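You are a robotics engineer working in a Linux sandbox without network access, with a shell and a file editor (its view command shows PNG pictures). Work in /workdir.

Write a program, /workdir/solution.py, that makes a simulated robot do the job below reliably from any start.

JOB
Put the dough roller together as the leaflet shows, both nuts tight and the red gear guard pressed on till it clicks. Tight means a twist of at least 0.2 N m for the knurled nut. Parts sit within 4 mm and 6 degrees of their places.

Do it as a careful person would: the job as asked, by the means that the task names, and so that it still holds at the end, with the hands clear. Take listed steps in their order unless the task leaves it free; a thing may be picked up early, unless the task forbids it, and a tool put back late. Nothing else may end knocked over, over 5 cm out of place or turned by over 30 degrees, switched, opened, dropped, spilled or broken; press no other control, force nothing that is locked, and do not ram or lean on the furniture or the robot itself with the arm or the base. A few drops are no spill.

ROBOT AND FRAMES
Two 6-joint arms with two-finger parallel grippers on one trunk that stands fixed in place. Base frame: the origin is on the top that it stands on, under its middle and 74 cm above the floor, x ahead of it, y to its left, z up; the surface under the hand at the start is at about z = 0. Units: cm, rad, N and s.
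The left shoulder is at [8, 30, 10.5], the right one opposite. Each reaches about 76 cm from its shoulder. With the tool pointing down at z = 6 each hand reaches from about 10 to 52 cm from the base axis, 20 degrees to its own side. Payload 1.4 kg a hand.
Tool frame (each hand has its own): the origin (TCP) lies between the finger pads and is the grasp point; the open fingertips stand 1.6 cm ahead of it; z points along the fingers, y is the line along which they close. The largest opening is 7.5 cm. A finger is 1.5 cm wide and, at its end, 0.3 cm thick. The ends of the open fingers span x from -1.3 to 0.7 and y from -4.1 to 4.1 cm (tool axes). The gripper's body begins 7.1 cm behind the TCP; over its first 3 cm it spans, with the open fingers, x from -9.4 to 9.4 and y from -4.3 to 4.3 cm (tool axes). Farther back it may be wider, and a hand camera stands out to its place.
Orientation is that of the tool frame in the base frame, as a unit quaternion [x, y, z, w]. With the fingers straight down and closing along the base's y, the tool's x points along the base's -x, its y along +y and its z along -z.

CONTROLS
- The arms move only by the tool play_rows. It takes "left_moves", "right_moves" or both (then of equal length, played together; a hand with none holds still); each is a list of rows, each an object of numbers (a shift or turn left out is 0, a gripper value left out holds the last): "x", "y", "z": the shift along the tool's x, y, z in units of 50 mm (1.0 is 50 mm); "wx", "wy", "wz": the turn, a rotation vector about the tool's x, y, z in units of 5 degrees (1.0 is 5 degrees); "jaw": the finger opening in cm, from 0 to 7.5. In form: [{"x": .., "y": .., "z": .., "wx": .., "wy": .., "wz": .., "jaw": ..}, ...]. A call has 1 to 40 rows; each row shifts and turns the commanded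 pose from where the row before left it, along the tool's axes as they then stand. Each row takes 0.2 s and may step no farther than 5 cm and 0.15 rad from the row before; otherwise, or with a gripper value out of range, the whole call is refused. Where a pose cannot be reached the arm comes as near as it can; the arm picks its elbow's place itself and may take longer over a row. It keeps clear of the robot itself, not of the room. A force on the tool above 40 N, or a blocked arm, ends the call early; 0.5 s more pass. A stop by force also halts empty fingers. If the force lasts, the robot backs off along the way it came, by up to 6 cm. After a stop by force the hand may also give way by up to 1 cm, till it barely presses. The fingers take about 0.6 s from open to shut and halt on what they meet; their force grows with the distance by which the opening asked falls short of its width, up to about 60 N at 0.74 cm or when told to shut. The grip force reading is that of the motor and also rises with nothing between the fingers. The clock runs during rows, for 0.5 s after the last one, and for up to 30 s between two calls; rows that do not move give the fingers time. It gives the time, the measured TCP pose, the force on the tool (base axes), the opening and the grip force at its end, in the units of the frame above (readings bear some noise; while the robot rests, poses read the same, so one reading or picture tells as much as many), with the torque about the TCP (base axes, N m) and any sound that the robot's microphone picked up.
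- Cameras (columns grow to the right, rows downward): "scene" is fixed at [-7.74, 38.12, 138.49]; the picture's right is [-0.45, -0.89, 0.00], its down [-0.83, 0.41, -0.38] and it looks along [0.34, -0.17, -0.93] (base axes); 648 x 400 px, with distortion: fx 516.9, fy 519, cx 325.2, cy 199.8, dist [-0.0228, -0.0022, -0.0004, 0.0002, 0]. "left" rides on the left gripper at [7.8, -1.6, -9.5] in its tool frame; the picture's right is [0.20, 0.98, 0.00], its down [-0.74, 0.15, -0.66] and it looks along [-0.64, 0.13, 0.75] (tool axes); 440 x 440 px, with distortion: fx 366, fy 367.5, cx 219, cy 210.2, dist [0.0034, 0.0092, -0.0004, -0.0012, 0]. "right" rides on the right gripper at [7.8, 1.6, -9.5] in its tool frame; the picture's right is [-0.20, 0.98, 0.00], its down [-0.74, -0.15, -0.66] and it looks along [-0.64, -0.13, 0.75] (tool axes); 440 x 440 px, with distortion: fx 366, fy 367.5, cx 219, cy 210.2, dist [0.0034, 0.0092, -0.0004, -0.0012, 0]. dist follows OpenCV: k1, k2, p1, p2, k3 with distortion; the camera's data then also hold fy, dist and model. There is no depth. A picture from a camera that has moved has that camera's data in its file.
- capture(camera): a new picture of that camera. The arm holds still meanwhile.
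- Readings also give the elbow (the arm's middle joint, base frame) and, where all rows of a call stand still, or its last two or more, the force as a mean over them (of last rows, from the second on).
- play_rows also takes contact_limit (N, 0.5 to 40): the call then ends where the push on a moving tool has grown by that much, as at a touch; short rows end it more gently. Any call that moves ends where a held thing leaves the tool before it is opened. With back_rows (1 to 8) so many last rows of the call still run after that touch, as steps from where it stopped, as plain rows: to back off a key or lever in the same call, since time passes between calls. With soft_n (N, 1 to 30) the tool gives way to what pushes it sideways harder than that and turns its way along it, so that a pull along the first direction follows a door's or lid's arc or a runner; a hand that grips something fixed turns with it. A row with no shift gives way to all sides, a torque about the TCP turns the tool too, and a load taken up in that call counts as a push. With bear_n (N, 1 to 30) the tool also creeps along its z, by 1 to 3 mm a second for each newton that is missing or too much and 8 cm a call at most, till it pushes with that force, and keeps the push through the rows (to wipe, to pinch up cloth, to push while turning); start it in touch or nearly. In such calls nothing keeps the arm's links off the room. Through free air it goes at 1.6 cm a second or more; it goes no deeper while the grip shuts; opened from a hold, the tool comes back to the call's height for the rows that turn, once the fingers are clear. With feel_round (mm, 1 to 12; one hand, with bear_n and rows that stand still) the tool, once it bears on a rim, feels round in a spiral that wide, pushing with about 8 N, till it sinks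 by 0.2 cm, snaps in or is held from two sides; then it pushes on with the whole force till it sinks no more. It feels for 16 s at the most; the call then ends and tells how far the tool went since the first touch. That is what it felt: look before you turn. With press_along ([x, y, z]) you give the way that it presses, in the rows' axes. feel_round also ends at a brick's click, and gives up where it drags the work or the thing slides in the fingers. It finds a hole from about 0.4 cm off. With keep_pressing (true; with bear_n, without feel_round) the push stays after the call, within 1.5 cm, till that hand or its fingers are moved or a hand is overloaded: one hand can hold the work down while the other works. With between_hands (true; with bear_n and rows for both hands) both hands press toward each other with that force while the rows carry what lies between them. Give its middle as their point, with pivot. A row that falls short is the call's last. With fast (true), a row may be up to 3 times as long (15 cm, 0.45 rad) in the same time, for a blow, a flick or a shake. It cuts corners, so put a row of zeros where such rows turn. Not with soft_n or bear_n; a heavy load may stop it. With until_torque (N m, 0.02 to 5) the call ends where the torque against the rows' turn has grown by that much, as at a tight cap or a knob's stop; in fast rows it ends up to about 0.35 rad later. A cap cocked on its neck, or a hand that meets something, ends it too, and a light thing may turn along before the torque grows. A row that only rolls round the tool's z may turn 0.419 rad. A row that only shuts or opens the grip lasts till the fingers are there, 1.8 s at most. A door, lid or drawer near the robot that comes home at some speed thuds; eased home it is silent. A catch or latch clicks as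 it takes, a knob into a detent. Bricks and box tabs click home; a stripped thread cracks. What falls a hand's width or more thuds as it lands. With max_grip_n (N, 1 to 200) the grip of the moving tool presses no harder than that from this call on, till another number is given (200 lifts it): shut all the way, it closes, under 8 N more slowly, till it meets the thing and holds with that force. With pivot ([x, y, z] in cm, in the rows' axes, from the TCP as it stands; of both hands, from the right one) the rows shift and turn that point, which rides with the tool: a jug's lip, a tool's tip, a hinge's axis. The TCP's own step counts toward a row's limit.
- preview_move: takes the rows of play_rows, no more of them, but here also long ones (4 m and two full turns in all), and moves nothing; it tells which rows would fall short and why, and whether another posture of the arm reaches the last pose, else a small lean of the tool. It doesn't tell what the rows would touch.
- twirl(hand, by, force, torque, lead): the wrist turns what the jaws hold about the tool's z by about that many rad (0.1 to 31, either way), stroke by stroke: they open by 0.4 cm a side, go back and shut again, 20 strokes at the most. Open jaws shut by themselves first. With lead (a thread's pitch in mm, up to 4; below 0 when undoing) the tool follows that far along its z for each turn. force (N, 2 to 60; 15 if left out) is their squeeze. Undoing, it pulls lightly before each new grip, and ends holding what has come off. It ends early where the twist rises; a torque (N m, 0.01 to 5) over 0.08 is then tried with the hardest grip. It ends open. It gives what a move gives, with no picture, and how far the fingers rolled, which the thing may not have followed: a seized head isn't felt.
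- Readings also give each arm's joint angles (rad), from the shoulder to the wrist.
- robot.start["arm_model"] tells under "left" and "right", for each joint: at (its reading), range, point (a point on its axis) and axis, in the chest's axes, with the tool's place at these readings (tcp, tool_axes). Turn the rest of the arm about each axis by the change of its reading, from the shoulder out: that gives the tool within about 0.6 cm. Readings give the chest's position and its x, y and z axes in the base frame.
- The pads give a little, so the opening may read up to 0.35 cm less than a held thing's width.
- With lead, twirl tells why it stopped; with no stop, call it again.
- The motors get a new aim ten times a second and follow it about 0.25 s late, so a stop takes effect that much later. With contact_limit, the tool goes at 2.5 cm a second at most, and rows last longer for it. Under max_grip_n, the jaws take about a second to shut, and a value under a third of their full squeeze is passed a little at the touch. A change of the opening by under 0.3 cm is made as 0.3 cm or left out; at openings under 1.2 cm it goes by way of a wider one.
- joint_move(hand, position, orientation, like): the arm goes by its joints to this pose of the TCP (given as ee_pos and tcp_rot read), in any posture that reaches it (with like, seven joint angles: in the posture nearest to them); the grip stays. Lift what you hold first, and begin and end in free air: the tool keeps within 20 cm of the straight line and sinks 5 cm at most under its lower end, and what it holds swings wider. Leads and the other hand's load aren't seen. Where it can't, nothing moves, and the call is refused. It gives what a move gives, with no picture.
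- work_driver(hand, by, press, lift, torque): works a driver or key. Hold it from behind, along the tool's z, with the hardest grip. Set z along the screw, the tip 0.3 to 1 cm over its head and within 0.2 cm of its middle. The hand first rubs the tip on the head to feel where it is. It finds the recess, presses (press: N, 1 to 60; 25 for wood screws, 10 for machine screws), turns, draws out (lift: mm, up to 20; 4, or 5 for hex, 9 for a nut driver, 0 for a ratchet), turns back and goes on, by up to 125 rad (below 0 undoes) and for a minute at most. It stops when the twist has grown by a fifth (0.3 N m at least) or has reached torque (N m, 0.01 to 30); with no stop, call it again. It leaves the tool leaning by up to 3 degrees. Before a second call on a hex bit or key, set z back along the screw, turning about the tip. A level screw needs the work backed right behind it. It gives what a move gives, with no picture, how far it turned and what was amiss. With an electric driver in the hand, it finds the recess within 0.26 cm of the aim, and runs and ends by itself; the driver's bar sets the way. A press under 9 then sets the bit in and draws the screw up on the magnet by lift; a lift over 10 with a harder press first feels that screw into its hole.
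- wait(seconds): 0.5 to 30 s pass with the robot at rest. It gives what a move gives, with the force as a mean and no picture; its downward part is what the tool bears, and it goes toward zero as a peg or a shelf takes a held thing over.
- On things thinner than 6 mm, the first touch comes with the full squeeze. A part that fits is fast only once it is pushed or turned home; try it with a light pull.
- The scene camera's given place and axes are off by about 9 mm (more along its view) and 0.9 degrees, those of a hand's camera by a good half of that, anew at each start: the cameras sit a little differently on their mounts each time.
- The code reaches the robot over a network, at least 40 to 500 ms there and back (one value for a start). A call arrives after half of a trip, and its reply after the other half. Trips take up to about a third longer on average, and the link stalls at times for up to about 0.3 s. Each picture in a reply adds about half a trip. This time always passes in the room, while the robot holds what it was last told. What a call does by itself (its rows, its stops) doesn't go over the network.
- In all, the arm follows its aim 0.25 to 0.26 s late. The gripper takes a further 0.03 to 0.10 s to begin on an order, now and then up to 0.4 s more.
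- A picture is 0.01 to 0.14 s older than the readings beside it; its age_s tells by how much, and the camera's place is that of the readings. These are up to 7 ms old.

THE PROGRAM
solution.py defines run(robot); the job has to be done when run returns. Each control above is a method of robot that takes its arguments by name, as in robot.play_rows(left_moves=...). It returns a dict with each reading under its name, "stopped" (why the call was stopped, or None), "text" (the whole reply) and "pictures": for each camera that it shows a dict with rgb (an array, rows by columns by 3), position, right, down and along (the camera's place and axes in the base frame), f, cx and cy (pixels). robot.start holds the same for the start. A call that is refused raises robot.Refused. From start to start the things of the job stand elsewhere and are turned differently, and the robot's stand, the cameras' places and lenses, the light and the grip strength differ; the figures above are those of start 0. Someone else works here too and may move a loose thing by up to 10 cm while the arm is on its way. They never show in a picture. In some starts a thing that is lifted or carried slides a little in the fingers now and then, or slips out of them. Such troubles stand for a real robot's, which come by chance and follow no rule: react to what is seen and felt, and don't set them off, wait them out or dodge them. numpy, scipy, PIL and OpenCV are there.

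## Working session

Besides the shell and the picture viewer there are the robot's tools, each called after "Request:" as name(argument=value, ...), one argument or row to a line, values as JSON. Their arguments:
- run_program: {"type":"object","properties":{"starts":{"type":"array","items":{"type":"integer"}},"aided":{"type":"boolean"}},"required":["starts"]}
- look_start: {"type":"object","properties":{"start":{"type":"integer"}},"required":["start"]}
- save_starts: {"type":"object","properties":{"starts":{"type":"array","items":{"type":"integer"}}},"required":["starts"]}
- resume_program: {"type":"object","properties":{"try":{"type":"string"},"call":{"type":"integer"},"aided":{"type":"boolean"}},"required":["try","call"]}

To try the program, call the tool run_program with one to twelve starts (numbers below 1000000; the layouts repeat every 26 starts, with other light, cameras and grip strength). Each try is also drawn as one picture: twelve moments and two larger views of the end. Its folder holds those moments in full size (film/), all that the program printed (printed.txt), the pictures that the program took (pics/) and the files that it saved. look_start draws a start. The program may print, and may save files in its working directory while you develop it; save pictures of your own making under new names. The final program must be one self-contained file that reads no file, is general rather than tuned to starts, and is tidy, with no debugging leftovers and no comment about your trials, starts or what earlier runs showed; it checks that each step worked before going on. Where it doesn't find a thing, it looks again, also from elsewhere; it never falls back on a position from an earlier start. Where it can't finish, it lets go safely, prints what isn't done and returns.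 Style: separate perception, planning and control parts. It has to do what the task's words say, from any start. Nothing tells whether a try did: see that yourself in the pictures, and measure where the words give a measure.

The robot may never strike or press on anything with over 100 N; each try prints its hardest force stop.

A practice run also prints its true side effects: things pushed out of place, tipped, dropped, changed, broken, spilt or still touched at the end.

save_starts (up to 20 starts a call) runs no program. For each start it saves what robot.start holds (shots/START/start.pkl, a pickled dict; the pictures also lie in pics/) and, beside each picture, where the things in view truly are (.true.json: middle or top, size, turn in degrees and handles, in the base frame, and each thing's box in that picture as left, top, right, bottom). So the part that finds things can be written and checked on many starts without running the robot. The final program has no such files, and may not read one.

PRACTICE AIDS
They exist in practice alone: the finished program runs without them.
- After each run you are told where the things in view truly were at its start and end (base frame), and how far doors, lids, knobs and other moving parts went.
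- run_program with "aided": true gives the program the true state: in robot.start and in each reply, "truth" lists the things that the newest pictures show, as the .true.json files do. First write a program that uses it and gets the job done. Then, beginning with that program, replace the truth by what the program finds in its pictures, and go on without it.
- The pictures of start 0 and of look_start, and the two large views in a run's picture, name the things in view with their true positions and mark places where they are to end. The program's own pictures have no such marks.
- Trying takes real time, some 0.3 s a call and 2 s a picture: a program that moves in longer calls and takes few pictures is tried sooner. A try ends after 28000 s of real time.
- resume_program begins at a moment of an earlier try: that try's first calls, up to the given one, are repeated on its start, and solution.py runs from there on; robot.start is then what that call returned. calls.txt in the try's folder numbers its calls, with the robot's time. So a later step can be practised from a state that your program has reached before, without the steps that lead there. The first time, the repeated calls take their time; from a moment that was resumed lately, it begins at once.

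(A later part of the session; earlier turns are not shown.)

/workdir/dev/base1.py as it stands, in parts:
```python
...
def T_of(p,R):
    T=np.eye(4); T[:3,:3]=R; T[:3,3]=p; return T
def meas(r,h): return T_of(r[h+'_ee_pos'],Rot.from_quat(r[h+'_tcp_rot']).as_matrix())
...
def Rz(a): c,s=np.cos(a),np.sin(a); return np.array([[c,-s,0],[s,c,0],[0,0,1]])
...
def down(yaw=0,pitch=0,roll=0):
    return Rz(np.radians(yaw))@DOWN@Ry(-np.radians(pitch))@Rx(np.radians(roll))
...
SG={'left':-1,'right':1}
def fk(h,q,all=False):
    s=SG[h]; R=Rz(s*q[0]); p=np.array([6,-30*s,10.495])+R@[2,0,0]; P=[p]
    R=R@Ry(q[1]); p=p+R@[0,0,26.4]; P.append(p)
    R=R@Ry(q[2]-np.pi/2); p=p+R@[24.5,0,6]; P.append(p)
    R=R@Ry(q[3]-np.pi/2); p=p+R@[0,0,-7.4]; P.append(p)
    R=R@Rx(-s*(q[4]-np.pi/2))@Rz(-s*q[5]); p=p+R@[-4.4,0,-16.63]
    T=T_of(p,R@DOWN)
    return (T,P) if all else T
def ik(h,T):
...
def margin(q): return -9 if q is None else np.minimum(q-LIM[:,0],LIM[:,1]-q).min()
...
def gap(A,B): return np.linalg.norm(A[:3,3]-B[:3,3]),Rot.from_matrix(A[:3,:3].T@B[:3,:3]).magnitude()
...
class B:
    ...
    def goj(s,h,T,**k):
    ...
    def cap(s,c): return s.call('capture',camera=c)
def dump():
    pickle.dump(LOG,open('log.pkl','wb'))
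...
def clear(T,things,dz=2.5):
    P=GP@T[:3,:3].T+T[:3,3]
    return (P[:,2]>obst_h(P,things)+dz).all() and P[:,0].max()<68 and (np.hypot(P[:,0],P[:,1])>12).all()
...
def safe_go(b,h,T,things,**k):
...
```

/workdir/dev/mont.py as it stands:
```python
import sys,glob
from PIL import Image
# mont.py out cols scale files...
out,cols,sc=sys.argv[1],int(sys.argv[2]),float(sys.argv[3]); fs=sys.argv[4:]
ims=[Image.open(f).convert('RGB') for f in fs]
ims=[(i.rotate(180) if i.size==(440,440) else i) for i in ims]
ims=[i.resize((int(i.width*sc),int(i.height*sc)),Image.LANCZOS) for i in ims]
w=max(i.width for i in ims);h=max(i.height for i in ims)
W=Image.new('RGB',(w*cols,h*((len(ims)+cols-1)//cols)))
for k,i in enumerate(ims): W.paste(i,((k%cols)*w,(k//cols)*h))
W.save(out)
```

View /tmp/a.png

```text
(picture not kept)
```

```bash
cd /workdir
cat > exp/e7.py <<'E'
def run(robot):
    b=B(robot); th=robot.start['truth']; rng=np.random.default_rng(1)
    def polar(h,a,r,z,p): return T_of([6+r*np.cos(np.radians(a)),-30*SG[h]+r*np.sin(np.radians(a)),z],down(a,p))
    def ok(r): 
        if r is not None and any('reach' in k or 'short' in k for k in r): raise StopIteration
    try:
        for h in ('left','right'):
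            T=b.cmd[h]; a=np.degrees(np.arctan2(T[1,3]+30*SG[h],T[0,3]-6)); b.goj(h,polar(h,a,32,24,28),quiet=True)
        for a in (35,-25,70):
            for h in ('left','right'): b.goj(h,polar(h,-a*SG[h],22,24,25),quiet=True)
            seen=b.cap('scene')['truth']
            for t in seen:
                if not any(u['name']==t['name'] and u['centre']==t['centre'] for u in th): th=th+[t]
        F=[t for t in th if t['name']=='roller frame'][0]
        for h in ('left','right'):
          try:
            Ts=[]
            def sees(T,c,rows,dmax):
                P=np.linalg.inv(T@b.mount[h])@np.r_[c,1]; u,v=P[:2]/P[2]*366+[219,210]
                return 8<P[2]<dmax and 150<u<290 and rows[0]<v<rows[1]
            for i in range(60000):
                a=rng.uniform(-110,110); T=polar(h,a,rng.uniform(14,50),rng.uniform(9,30),0); T[:3,:3]=down(a+rng.uniform(-30,30),rng.uniform(-5,40))@Rz(rng.uniform(-1.9,1.9))
                if sees(T,F['centre'],(60,200),30 if i<30000 else 50) and T[0,3]>14 and margin(ik(h,T))>0.08 and clear(T,th) and abs(T[1,3]-30*SG[h])>22 and np.hypot(*fk(h,ik(h,T),True)[1][3][:2])>22: Ts.append(T)
                if len(Ts)==9: break
            for t in th:
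                if t['name'] in('roller frame','rolling pin','leaflet','roll rest','plate rest','handwheel roll') or t['centre'][1]*SG[h]>0: continue
                for i in range(300):
                    a=np.degrees(np.arctan2(t['centre'][1]+30*SG[h],t['centre'][0]-6)); R=down(a,rng.uniform(0,10+i/8))@Rz(rng.uniform(-1.5,1.5))
                    T=T_of(np.r_[t['centre'][:2],t['foot_top_z'][1]]-R@[-2,0,rng.uniform(5,8)],R)
                    if margin(ik(h,T))>0.08 and clear(T,th,1.5) and np.hypot(*fk(h,ik(h,T),True)[1][3][:2])>22 and np.hypot(T[0,3]-6,T[1,3]+30*SG[h])>20: Ts.append(T); break
            while Ts:
                q=ik(h,b.cmd[h]); T=Ts.pop(int(np.argmin([np.abs(ik(h,T)-q).max() for T in Ts])))
                r=safe_go(b,h,T,th)
                if r is None: continue
                if r['stopped'] or gap(meas(r,h),T)[0]>1.5: print('lost',r['stopped'],r['text'][-200:]); b.cmd[h]=meas(r,h); continue
                b.cap(h)
            safe_go(b,h,polar(h,-70*SG[h],22,24,25),th)
          except StopIteration: pass
    finally: dump()
E
cat dev/base1.py exp/e7.py > solution.py
```

```text
(no output)
```

Request:
run_program(
  starts=[28,33,35,38,42,49,50,57],
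  aided=true,
)

```text
start 28: the program ran to its end; ended at 104 s after 71 calls; force stops 0; side effects: none; picture: runs/011_start28/film.png
truly, at the start (base frame, cm): roller frame middle [26.8, 9.1, 6.9], turned 94.0 degrees; short bearing middle [10.8, -16.8, 1.2], turned 168.0 degrees; tall bearing middle [12.5, -8.3, 2.1], turned 11.0 degrees; bearing cap middle [30.5, -12.8, 0.6], turned 98.0 degrees; short bearing middle [58.2, -5.7, 1.2], turned -170.0 degrees; tall bearing middle [20.4, -26.3, 2.1], turned 69.0 degrees; bearing cap middle [41.7, -20.7, 0.6], turned 36.0 degrees; plain roll middle [33.7, 39.2, 4.6], turned -96.0 degrees; handwheel roll middle [42.9, 40.4, 4.6], turned -96.0 degrees; feed plate middle [51.3, -19.7, 1.5], turned 7.0 degrees; feed plate middle [49.9, 11.8, 0.9], turned -117.0 degrees; knurled nut middle [24.4, 46.3, 0.9], turned 149.0 degrees; knurled nut middle [20.5, 39.6, 0.9], turned 25.0 degrees; gear guard middle [55.3, 28.5, 6.0], turned 31.0 degrees; roll rest middle [38.4, 39.7, 2.4], turned -96.0 degrees; plate rest middle [44.6, -10.0, 0.6], turned -90.0 degrees
truly, at the end (base frame, cm): roller frame middle [26.8, 9.1, 6.9], turned 94.0 degrees; short bearing middle [10.8, -16.8, 1.2], turned 168.0 degrees; tall bearing middle [12.5, -8.3, 2.1], turned 11.0 degrees; bearing cap middle [30.5, -12.8, 0.6], turned 98.0 degrees; short bearing middle [58.2, -5.7, 1.2], turned -170.0 degrees; tall bearing middle [20.4, -26.3, 2.1], turned 69.0 degrees; bearing cap middle [41.7, -20.7, 0.6], turned 36.0 degrees; plain roll middle [33.7, 39.2, 4.6], turned -96.0 degrees; handwheel roll middle [42.9, 40.4, 4.6], turned -96.0 degrees; feed plate middle [51.3, -19.7, 1.5], turned 7.0 degrees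; feed plate middle [49.9, 11.8, 0.9], turned -117.0 degrees; knurled nut middle [24.4, 46.3, 0.9], turned 149.0 degrees; knurled nut middle [20.5, 39.6, 0.9], turned 25.0 degrees; gear guard middle [55.3, 28.5, 6.0], turned 31.0 degrees; roll rest middle [38.4, 39.7, 2.4], turned -96.0 degrees

start 33: the program ran to its end; ended at 96 s after 74 calls; force stops 0; side effects: none; picture: runs/011_start33/film.png
truly, at the start (base frame, cm): roller frame middle [30.7, -16.4, 6.9], turned 10.0 degrees; short bearing middle [51.3, -32.2, 1.2], turned -81.0 degrees; tall bearing middle [14.3, -52.1, 2.1], turned 9.0 degrees; bearing cap middle [14.6, -44.1, 0.6], turned 115.0 degrees; short bearing middle [35.7, -31.7, 1.2], turned -69.0 degrees; tall bearing middle [27.5, -35.2, 2.1], turned -62.0 degrees; bearing cap middle [36.6, -55.6, 0.6], turned 11.0 degrees; plain roll middle [36.3, 11.5, 4.6], turned -69.0 degrees; handwheel roll middle [43.8, 16.9, 4.6], turned -68.0 degrees; feed plate middle [49.9, -51.1, 0.9], turned -15.0 degrees; feed plate middle [26.7, -56.8, 0.9], turned -79.0 degrees; knurled nut middle [26.5, 0.4, 0.9], turned -164.0 degrees; knurled nut middle [25.8, 16.7, 0.9], turned -105.0 degrees; gear guard middle [7.9, -9.4, 6.0], turned -33.0 degrees; roll rest middle [40.2, 14.1, 2.4], turned -69.0 degrees; plate rest middle [44.6, -40.0, 0.6], turned -90.0 degrees
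truly, at the end (base frame, cm): roller frame middle [30.7, -16.4, 6.9], turned 10.0 degrees; short bearing middle [51.3, -32.2, 1.2], turned -81.0 degrees; tall bearing middle [14.3, -52.1, 2.1], turned 9.0 degrees; bearing cap middle [14.6, -44.1, 0.6], turned 115.0 degrees; short bearing middle [35.7, -31.7, 1.2], turned -69.0 degrees; tall bearing middle [27.5, -35.2, 2.1], turned -62.0 degrees; bearing cap middle [36.6, -55.6, 0.6], turned 11.0 degrees; plain roll middle [36.3, 11.5, 4.6], turned -69.0 degrees; handwheel roll middle [43.8, 16.9, 4.6], turned -68.0 degrees; feed plate middle [49.9, -51.1, 0.9], turned -15.0 degrees; feed plate middle [26.7, -56.8, 0.9], turned -79.0 degrees; knurled nut middle [26.5, 0.4, 0.9], turned -164.0 degrees; knurled nut middle [25.8, 16.7, 0.9], turned -105.0 degrees; gear guard middle [7.9, -9.4, 6.0], turned -33.0 degrees; plate rest middle [44.6, -40.0, 0.6], turned -90.0 degrees

start 35: the program ran to its end; ended at 102 s after 66 calls; force stops 0; side effects: none; picture: runs/011_start35/film.png
truly, at the start (base frame, cm): roller frame middle [22.8, -18.9, 6.9], turned 95.0 degrees; short bearing middle [21.8, -38.7, 1.2], turned 112.0 degrees; tall bearing middle [39.4, -19.9, 2.1], turned 152.0 degrees; bearing cap middle [27.8, -38.2, 0.6], turned 2.0 degrees; short bearing middle [10.5, -43.2, 1.2], turned -66.0 degrees; tall bearing middle [17.8, -50.8, 2.1], turned -8.0 degrees; bearing cap middle [42.7, -54.8, 0.6], turned -165.0 degrees; plain roll middle [34.5, 11.3, 4.6], turned -68.0 degrees; handwheel roll middle [42.0, 16.8, 4.6], turned -68.0 degrees; feed plate middle [41.2, -43.3, 1.8], turned 66.0 degrees; feed plate middle [54.2, -29.9, 0.9], turned 179.0 degrees; knurled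 nut middle [27.2, -1.3, 0.9], turned 87.0 degrees; knurled nut middle [45.5, -18.5, 0.9], turned -77.0 degrees; gear guard middle [13.3, 14.1, 6.0], turned -102.0 degrees; roll rest middle [38.3, 14.0, 2.4], turned -68.0 degrees; plate rest middle [50.1, -43.3, 0.6], turned -113.0 degrees
truly, at the end (base frame, cm): roller frame middle [22.8, -18.9, 6.9], turned 95.0 degrees; short bearing middle [21.8, -38.7, 1.2], turned 112.0 degrees; tall bearing middle [39.4, -19.9, 2.1], turned 152.0 degrees; bearing cap middle [27.8, -38.2, 0.6], turned 2.0 degrees; short bearing middle [10.5, -43.2, 1.2], turned -66.0 degrees; tall bearing middle [17.8, -50.8, 2.1], turned -8.0 degrees; bearing cap middle [42.7, -54.8, 0.6], turned -165.0 degrees; plain roll middle [34.5, 11.3, 4.6], turned -68.0 degrees; handwheel roll middle [42.0, 16.8, 4.6], turned -68.0 degrees; feed plate middle [41.2, -43.3, 1.8], turned 66.0 degrees; feed plate middle [54.2, -29.9, 0.9], turned 179.0 degrees; knurled nut middle [27.2, -1.3, 0.9], turned 87.0 degrees; knurled nut middle [45.5, -18.5, 0.9], turned -77.0 degrees; gear guard middle [13.3, 14.1, 6.0], turned -102.0 degrees
no path
no path

start 38: the program ran to its end; ended at 92 s after 72 calls; force stops 0; side effects: none; picture: runs/011_start38/film.png
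truly, at the start (base frame, cm): roller frame middle [35.2, 13.6, 6.9], turned -164.0 degrees; short bearing middle [28.3, -29.1, 1.2], turned 113.0 degrees; tall bearing middle [12.5, -9.5, 2.1], turned 83.0 degrees; bearing cap middle [33.5, -4.8, 0.6], turned 10.0 degrees; short bearing middle [13.6, -2.5, 1.2], turned 124.0 degrees; tall bearing middle [59.1, 4.5, 2.1], turned 44.0 degrees; bearing cap middle [13.2, 8.9, 0.6], turned 36.0 degrees; plain roll middle [35.0, 41.7, 4.6], turned -74.0 degrees; handwheel roll middle [43.0, 46.3, 4.6], turned -74.0 degrees; feed plate middle [48.7, -24.4, 1.7], turned -116.0 degrees; feed plate middle [57.5, 19.4, 0.9], turned 74.0 degrees; knurled nut middle [27.9, 57.1, 0.9], turned -11.0 degrees; knurled nut middle [60.4, 36.0, 0.9], turned 119.0 degrees; gear guard middle [15.2, 46.6, 6.0], turned -112.0 degrees; roll rest middle [39.1, 44.0, 2.4], turned -74.0 degrees; plate rest middle [46.2, -14.4, 0.6], turned -116.0 degrees
truly, at the end (base frame, cm): roller frame middle [35.2, 13.6, 6.9], turned -164.0 degrees; short bearing middle [28.3, -29.1, 1.2], turned 113.0 degrees; tall bearing middle [12.5, -9.5, 2.1], turned 83.0 degrees; bearing cap middle [33.5, -4.8, 0.6], turned 10.0 degrees; short bearing middle [13.6, -2.5, 1.2], turned 124.0 degrees; tall bearing middle [59.1, 4.5, 2.1], turned 44.0 degrees; bearing cap middle [13.2, 8.9, 0.6], turned 36.0 degrees; plain roll middle [35.0, 41.7, 4.6], turned -74.0 degrees; handwheel roll middle [43.0, 46.3, 4.6], turned -74.0 degrees; feed plate middle [48.7, -24.4, 1.7], turned -116.0 degrees; feed plate middle [57.5, 19.4, 0.9], turned 74.0 degrees; knurled nut middle [27.9, 57.1, 0.9], turned -11.0 degrees; knurled nut middle [60.4, 36.0, 0.9], turned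 119.0 degrees; gear guard middle [15.2, 46.6, 6.0], turned -112.0 degrees; roll rest middle [39.1, 44.0, 2.4], turned -74.0 degrees

start 42: the program ran to its end; ended at 109 s after 68 calls; force stops 0; side effects: none; picture: runs/011_start42/film.png
truly, at the start (base frame, cm): roller frame middle [28.7, 10.2, 6.9], turned -87.0 degrees; short bearing middle [49.4, 8.3, 1.2], turned -24.0 degrees; tall bearing middle [6.5, -11.1, 2.1], turned -12.0 degrees; bearing cap middle [11.6, 11.7, 0.6], turned 55.0 degrees; short bearing middle [14.6, 1.8, 1.2], turned 48.0 degrees; tall bearing middle [18.5, -22.2, 2.1], turned 42.0 degrees; bearing cap middle [29.2, -27.8, 0.6], turned 126.0 degrees; plain roll middle [38.4, 33.4, 4.6], turned -77.0 degrees; handwheel roll middle [46.7, 37.6, 4.6], turned -77.0 degrees; feed plate middle [28.3, -17.5, 0.9], turned -93.0 degrees; feed plate middle [46.6, -10.6, 2.1], turned 61.0 degrees; knurled nut middle [16.0, 37.6, 0.9], turned 175.0 degrees; knurled nut middle [30.1, 54.7, 0.9], turned 12.0 degrees; gear guard middle [23.1, 34.9, 6.0], turned 96.0 degrees; plate rest middle [48.3, -12.2, 0.6], turned -100.0 degrees; roll rest middle [42.7, 35.5, 2.4], turned -77.0 degrees
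truly, at the end (base frame, cm): roller frame middle [28.7, 10.2, 6.9], turned -87.0 degrees; short bearing middle [49.4, 8.3, 1.2], turned -24.0 degrees; tall bearing middle [6.5, -11.1, 2.1], turned -12.0 degrees; bearing cap middle [11.6, 11.7, 0.6], turned 55.0 degrees; short bearing middle [14.6, 1.8, 1.2], turned 48.0 degrees; tall bearing middle [18.5, -22.2, 2.1], turned 42.0 degrees; bearing cap middle [29.2, -27.8, 0.6], turned 126.0 degrees; plain roll middle [38.4, 33.4, 4.6], turned -77.0 degrees; handwheel roll middle [46.7, 37.6, 4.6], turned -77.0 degrees; feed plate middle [28.3, -17.5, 0.9], turned -93.0 degrees; feed plate middle [46.6, -10.6, 2.1], turned 61.0 degrees; knurled nut middle [16.0, 37.6, 0.9], turned 175.0 degrees; knurled nut middle [30.1, 54.7, 0.9], turned 12.0 degrees; gear guard middle [23.1, 34.9, 6.0], turned 96.0 degrees; roll rest middle [42.7, 35.5, 2.4], turned -77.0 degrees

start 49: the program ran to its end; ended at 90 s after 77 calls; force stops 0; side effects: none; picture: runs/011_start49/film.png
truly, at the start (base frame, cm): roller frame middle [53.2, -19.1, 6.9], turned 101.0 degrees; short bearing middle [59.0, -40.9, 1.2], turned -84.0 degrees; tall bearing middle [30.4, -44.4, 2.1], turned 71.0 degrees; bearing cap middle [22.3, -12.1, 0.6], turned 117.0 degrees; short bearing middle [37.6, -31.2, 1.2], turned 126.0 degrees; bearing cap middle [17.6, -62.3, 0.6], turned 149.0 degrees; plain roll middle [42.1, 10.3, 4.6], turned -59.0 degrees; handwheel roll middle [48.7, 16.9, 4.6], turned -59.0 degrees; feed plate middle [30.1, -19.9, 0.9], turned -179.0 degrees; feed plate middle [41.6, -52.7, 0.9], turned -177.0 degrees; knurled nut middle [21.7, 25.9, 0.9], turned 165.0 degrees; knurled nut middle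 [29.3, 4.7, 0.9], turned 156.0 degrees; gear guard middle [19.9, 7.8, 6.0], turned 164.0 degrees; plate rest middle [44.6, -40.0, 0.6], turned -90.0 degrees; roll rest middle [45.5, 13.6, 2.4], turned -59.0 degrees; leaflet middle [76.5, -10.8, 13.3], turned -88.0 degrees
truly, at the end (base frame, cm): roller frame middle [53.2, -19.1, 6.9], turned 101.0 degrees; short bearing middle [59.0, -40.9, 1.2], turned -84.0 degrees; tall bearing middle [30.4, -44.4, 2.1], turned 71.0 degrees; bearing cap middle [22.3, -12.1, 0.6], turned 117.0 degrees; short bearing middle [37.6, -31.2, 1.2], turned 126.0 degrees; tall bearing middle [20.2, -31.5, 2.1], turned 83.0 degrees; bearing cap middle [17.6, -62.3, 0.6], turned 149.0 degrees; plain roll middle [42.1, 10.3, 4.6], turned -59.0 degrees; handwheel roll middle [48.7, 16.9, 4.6], turned -59.0 degrees; feed plate middle [30.1, -19.9, 0.9], turned -179.0 degrees; feed plate middle [41.6, -52.7, 0.9], turned -177.0 degrees; knurled nut middle [21.7, 25.9, 0.9], turned 165.0 degrees; knurled nut middle [29.3, 4.7, 0.9], turned 156.0 degrees; gear guard middle [19.9, 7.8, 6.0], turned 164.0 degrees; plate rest middle [44.6, -40.0, 0.6], turned -90.0 degrees

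start 50: the program ran to its end; ended at 101 s after 68 calls; force stops 0; side effects: none; picture: runs/011_start50/film.png
truly, at the start (base frame, cm): roller frame middle [22.9, 5.9, 6.9], turned 59.0 degrees; short bearing middle [14.6, -31.5, 1.2], turned 132.0 degrees; tall bearing middle [31.9, -24.5, 2.1], turned 103.0 degrees; bearing cap middle [10.5, -11.2, 0.6], turned -82.0 degrees; short bearing middle [50.1, -11.2, 1.2], turned -18.0 degrees; tall bearing middle [66.4, -18.2, 2.1], turned -59.0 degrees; bearing cap middle [34.4, -31.4, 0.6], turned -91.0 degrees; plain roll middle [44.8, 22.8, 4.6], turned -103.0 degrees; handwheel roll middle [54.1, 23.0, 4.6], turned -103.0 degrees; feed plate middle [54.4, 5.3, 0.9], turned 3.0 degrees; feed plate middle [47.6, -32.1, 1.7], turned 95.0 degrees; knurled nut middle [25.2, 24.3, 0.9], turned 47.0 degrees; knurled nut middle [27.0, 30.9, 0.9], turned -54.0 degrees; plate rest middle [43.5, -23.0, 0.6], turned -88.0 degrees; roll rest middle [49.5, 22.8, 2.4], turned -103.0 degrees; rolling pin middle [66.6, -53.0, 2.8], turned 0.0 degrees
truly, at the end (base frame, cm): roller frame middle [22.9, 5.9, 6.9], turned 59.0 degrees; short bearing middle [14.6, -31.5, 1.2], turned 132.0 degrees; tall bearing middle [31.9, -24.5, 2.1], turned 103.0 degrees; bearing cap middle [10.5, -11.2, 0.6], turned -82.0 degrees; short bearing middle [50.1, -11.2, 1.2], turned -18.0 degrees; tall bearing middle [66.4, -18.2, 2.1], turned -59.0 degrees; bearing cap middle [34.4, -31.4, 0.6], turned -91.0 degrees; plain roll middle [44.8, 22.8, 4.6], turned -103.0 degrees; handwheel roll middle [54.1, 23.0, 4.6], turned -103.0 degrees; feed plate middle [54.4, 5.3, 0.9], turned 3.0 degrees; feed plate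 middle [47.6, -32.1, 1.7], turned 95.0 degrees; knurled nut middle [25.2, 24.3, 0.9], turned 47.0 degrees; knurled nut middle [27.0, 30.9, 0.9], turned -54.0 degrees; gear guard middle [27.5, 44.1, 6.0], turned -95.0 degrees
no path

start 57: the program ran to its end; ended at 126 s after 71 calls; force stops 0; side effects: none; picture: runs/011_start57/film.png
truly, at the start (base frame, cm): roller frame middle [56.4, 17.0, 6.9], turned 92.0 degrees; short bearing middle [35.5, 21.1, 1.2], turned 67.0 degrees; tall bearing middle [52.9, -1.5, 2.1], turned -175.0 degrees; bearing cap middle [18.2, 19.9, 0.6], turned -157.0 degrees; short bearing middle [28.9, 6.2, 1.2], turned 177.0 degrees; tall bearing middle [33.0, -29.5, 2.1], turned -87.0 degrees; bearing cap middle [16.7, 3.0, 0.6], turned -9.0 degrees; plain roll middle [38.2, 38.6, 4.6], turned -79.0 degrees; handwheel roll middle [46.7, 42.5, 4.6], turned -79.0 degrees; feed plate middle [24.7, -28.4, 0.9], turned 92.0 degrees; feed plate middle [50.2, -18.1, 1.6], turned 106.0 degrees; knurled nut middle [24.2, 17.0, 0.9], turned -66.0 degrees; knurled nut middle [37.9, 63.5, 0.9], turned 98.0 degrees; gear guard middle [26.3, 42.1, 6.0], turned -179.0 degrees; roll rest middle [42.6, 40.5, 2.4], turned -79.0 degrees; plate rest middle [39.2, -14.2, 0.6], turned -66.0 degrees
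truly, at the end (base frame, cm): roller frame middle [56.4, 17.0, 6.9], turned 92.0 degrees; short bearing middle [35.5, 21.1, 1.2], turned 67.0 degrees; tall bearing middle [52.9, -1.5, 2.1], turned -175.0 degrees; bearing cap middle [18.2, 19.9, 0.6], turned -157.0 degrees; short bearing middle [28.9, 6.2, 1.2], turned 177.0 degrees; tall bearing middle [33.0, -29.5, 2.1], turned -87.0 degrees; bearing cap middle [16.7, 3.0, 0.6], turned -9.0 degrees; plain roll middle [38.2, 38.6, 4.6], turned -79.0 degrees; handwheel roll middle [46.7, 42.5, 4.6], turned -79.0 degrees; feed plate middle [24.7, -28.4, 0.9], turned 92.0 degrees; feed plate middle [50.2, -18.1, 1.6], turned 106.0 degrees; knurled nut middle [24.2, 17.0, 0.9], turned -66.0 degrees; knurled nut middle [37.9, 63.5, 0.9], turned 98.0 degrees; gear guard middle [26.3, 42.1, 6.0], turned -179.0 degrees; roll rest middle [42.6, 40.5, 2.4], turned -79.0 degrees
```

```bash
cd /workdir; ls runs/011_start28/pics | grep scene.png; python dev/mont.py /tmp/a.png 3 0.8 $(for s in 28 35 50; do ls runs/011_start$s/pics/*scene.png | tail -3; done)
```

```text
000_scene.png
006_scene.png
010_scene.png
014_scene.png
```

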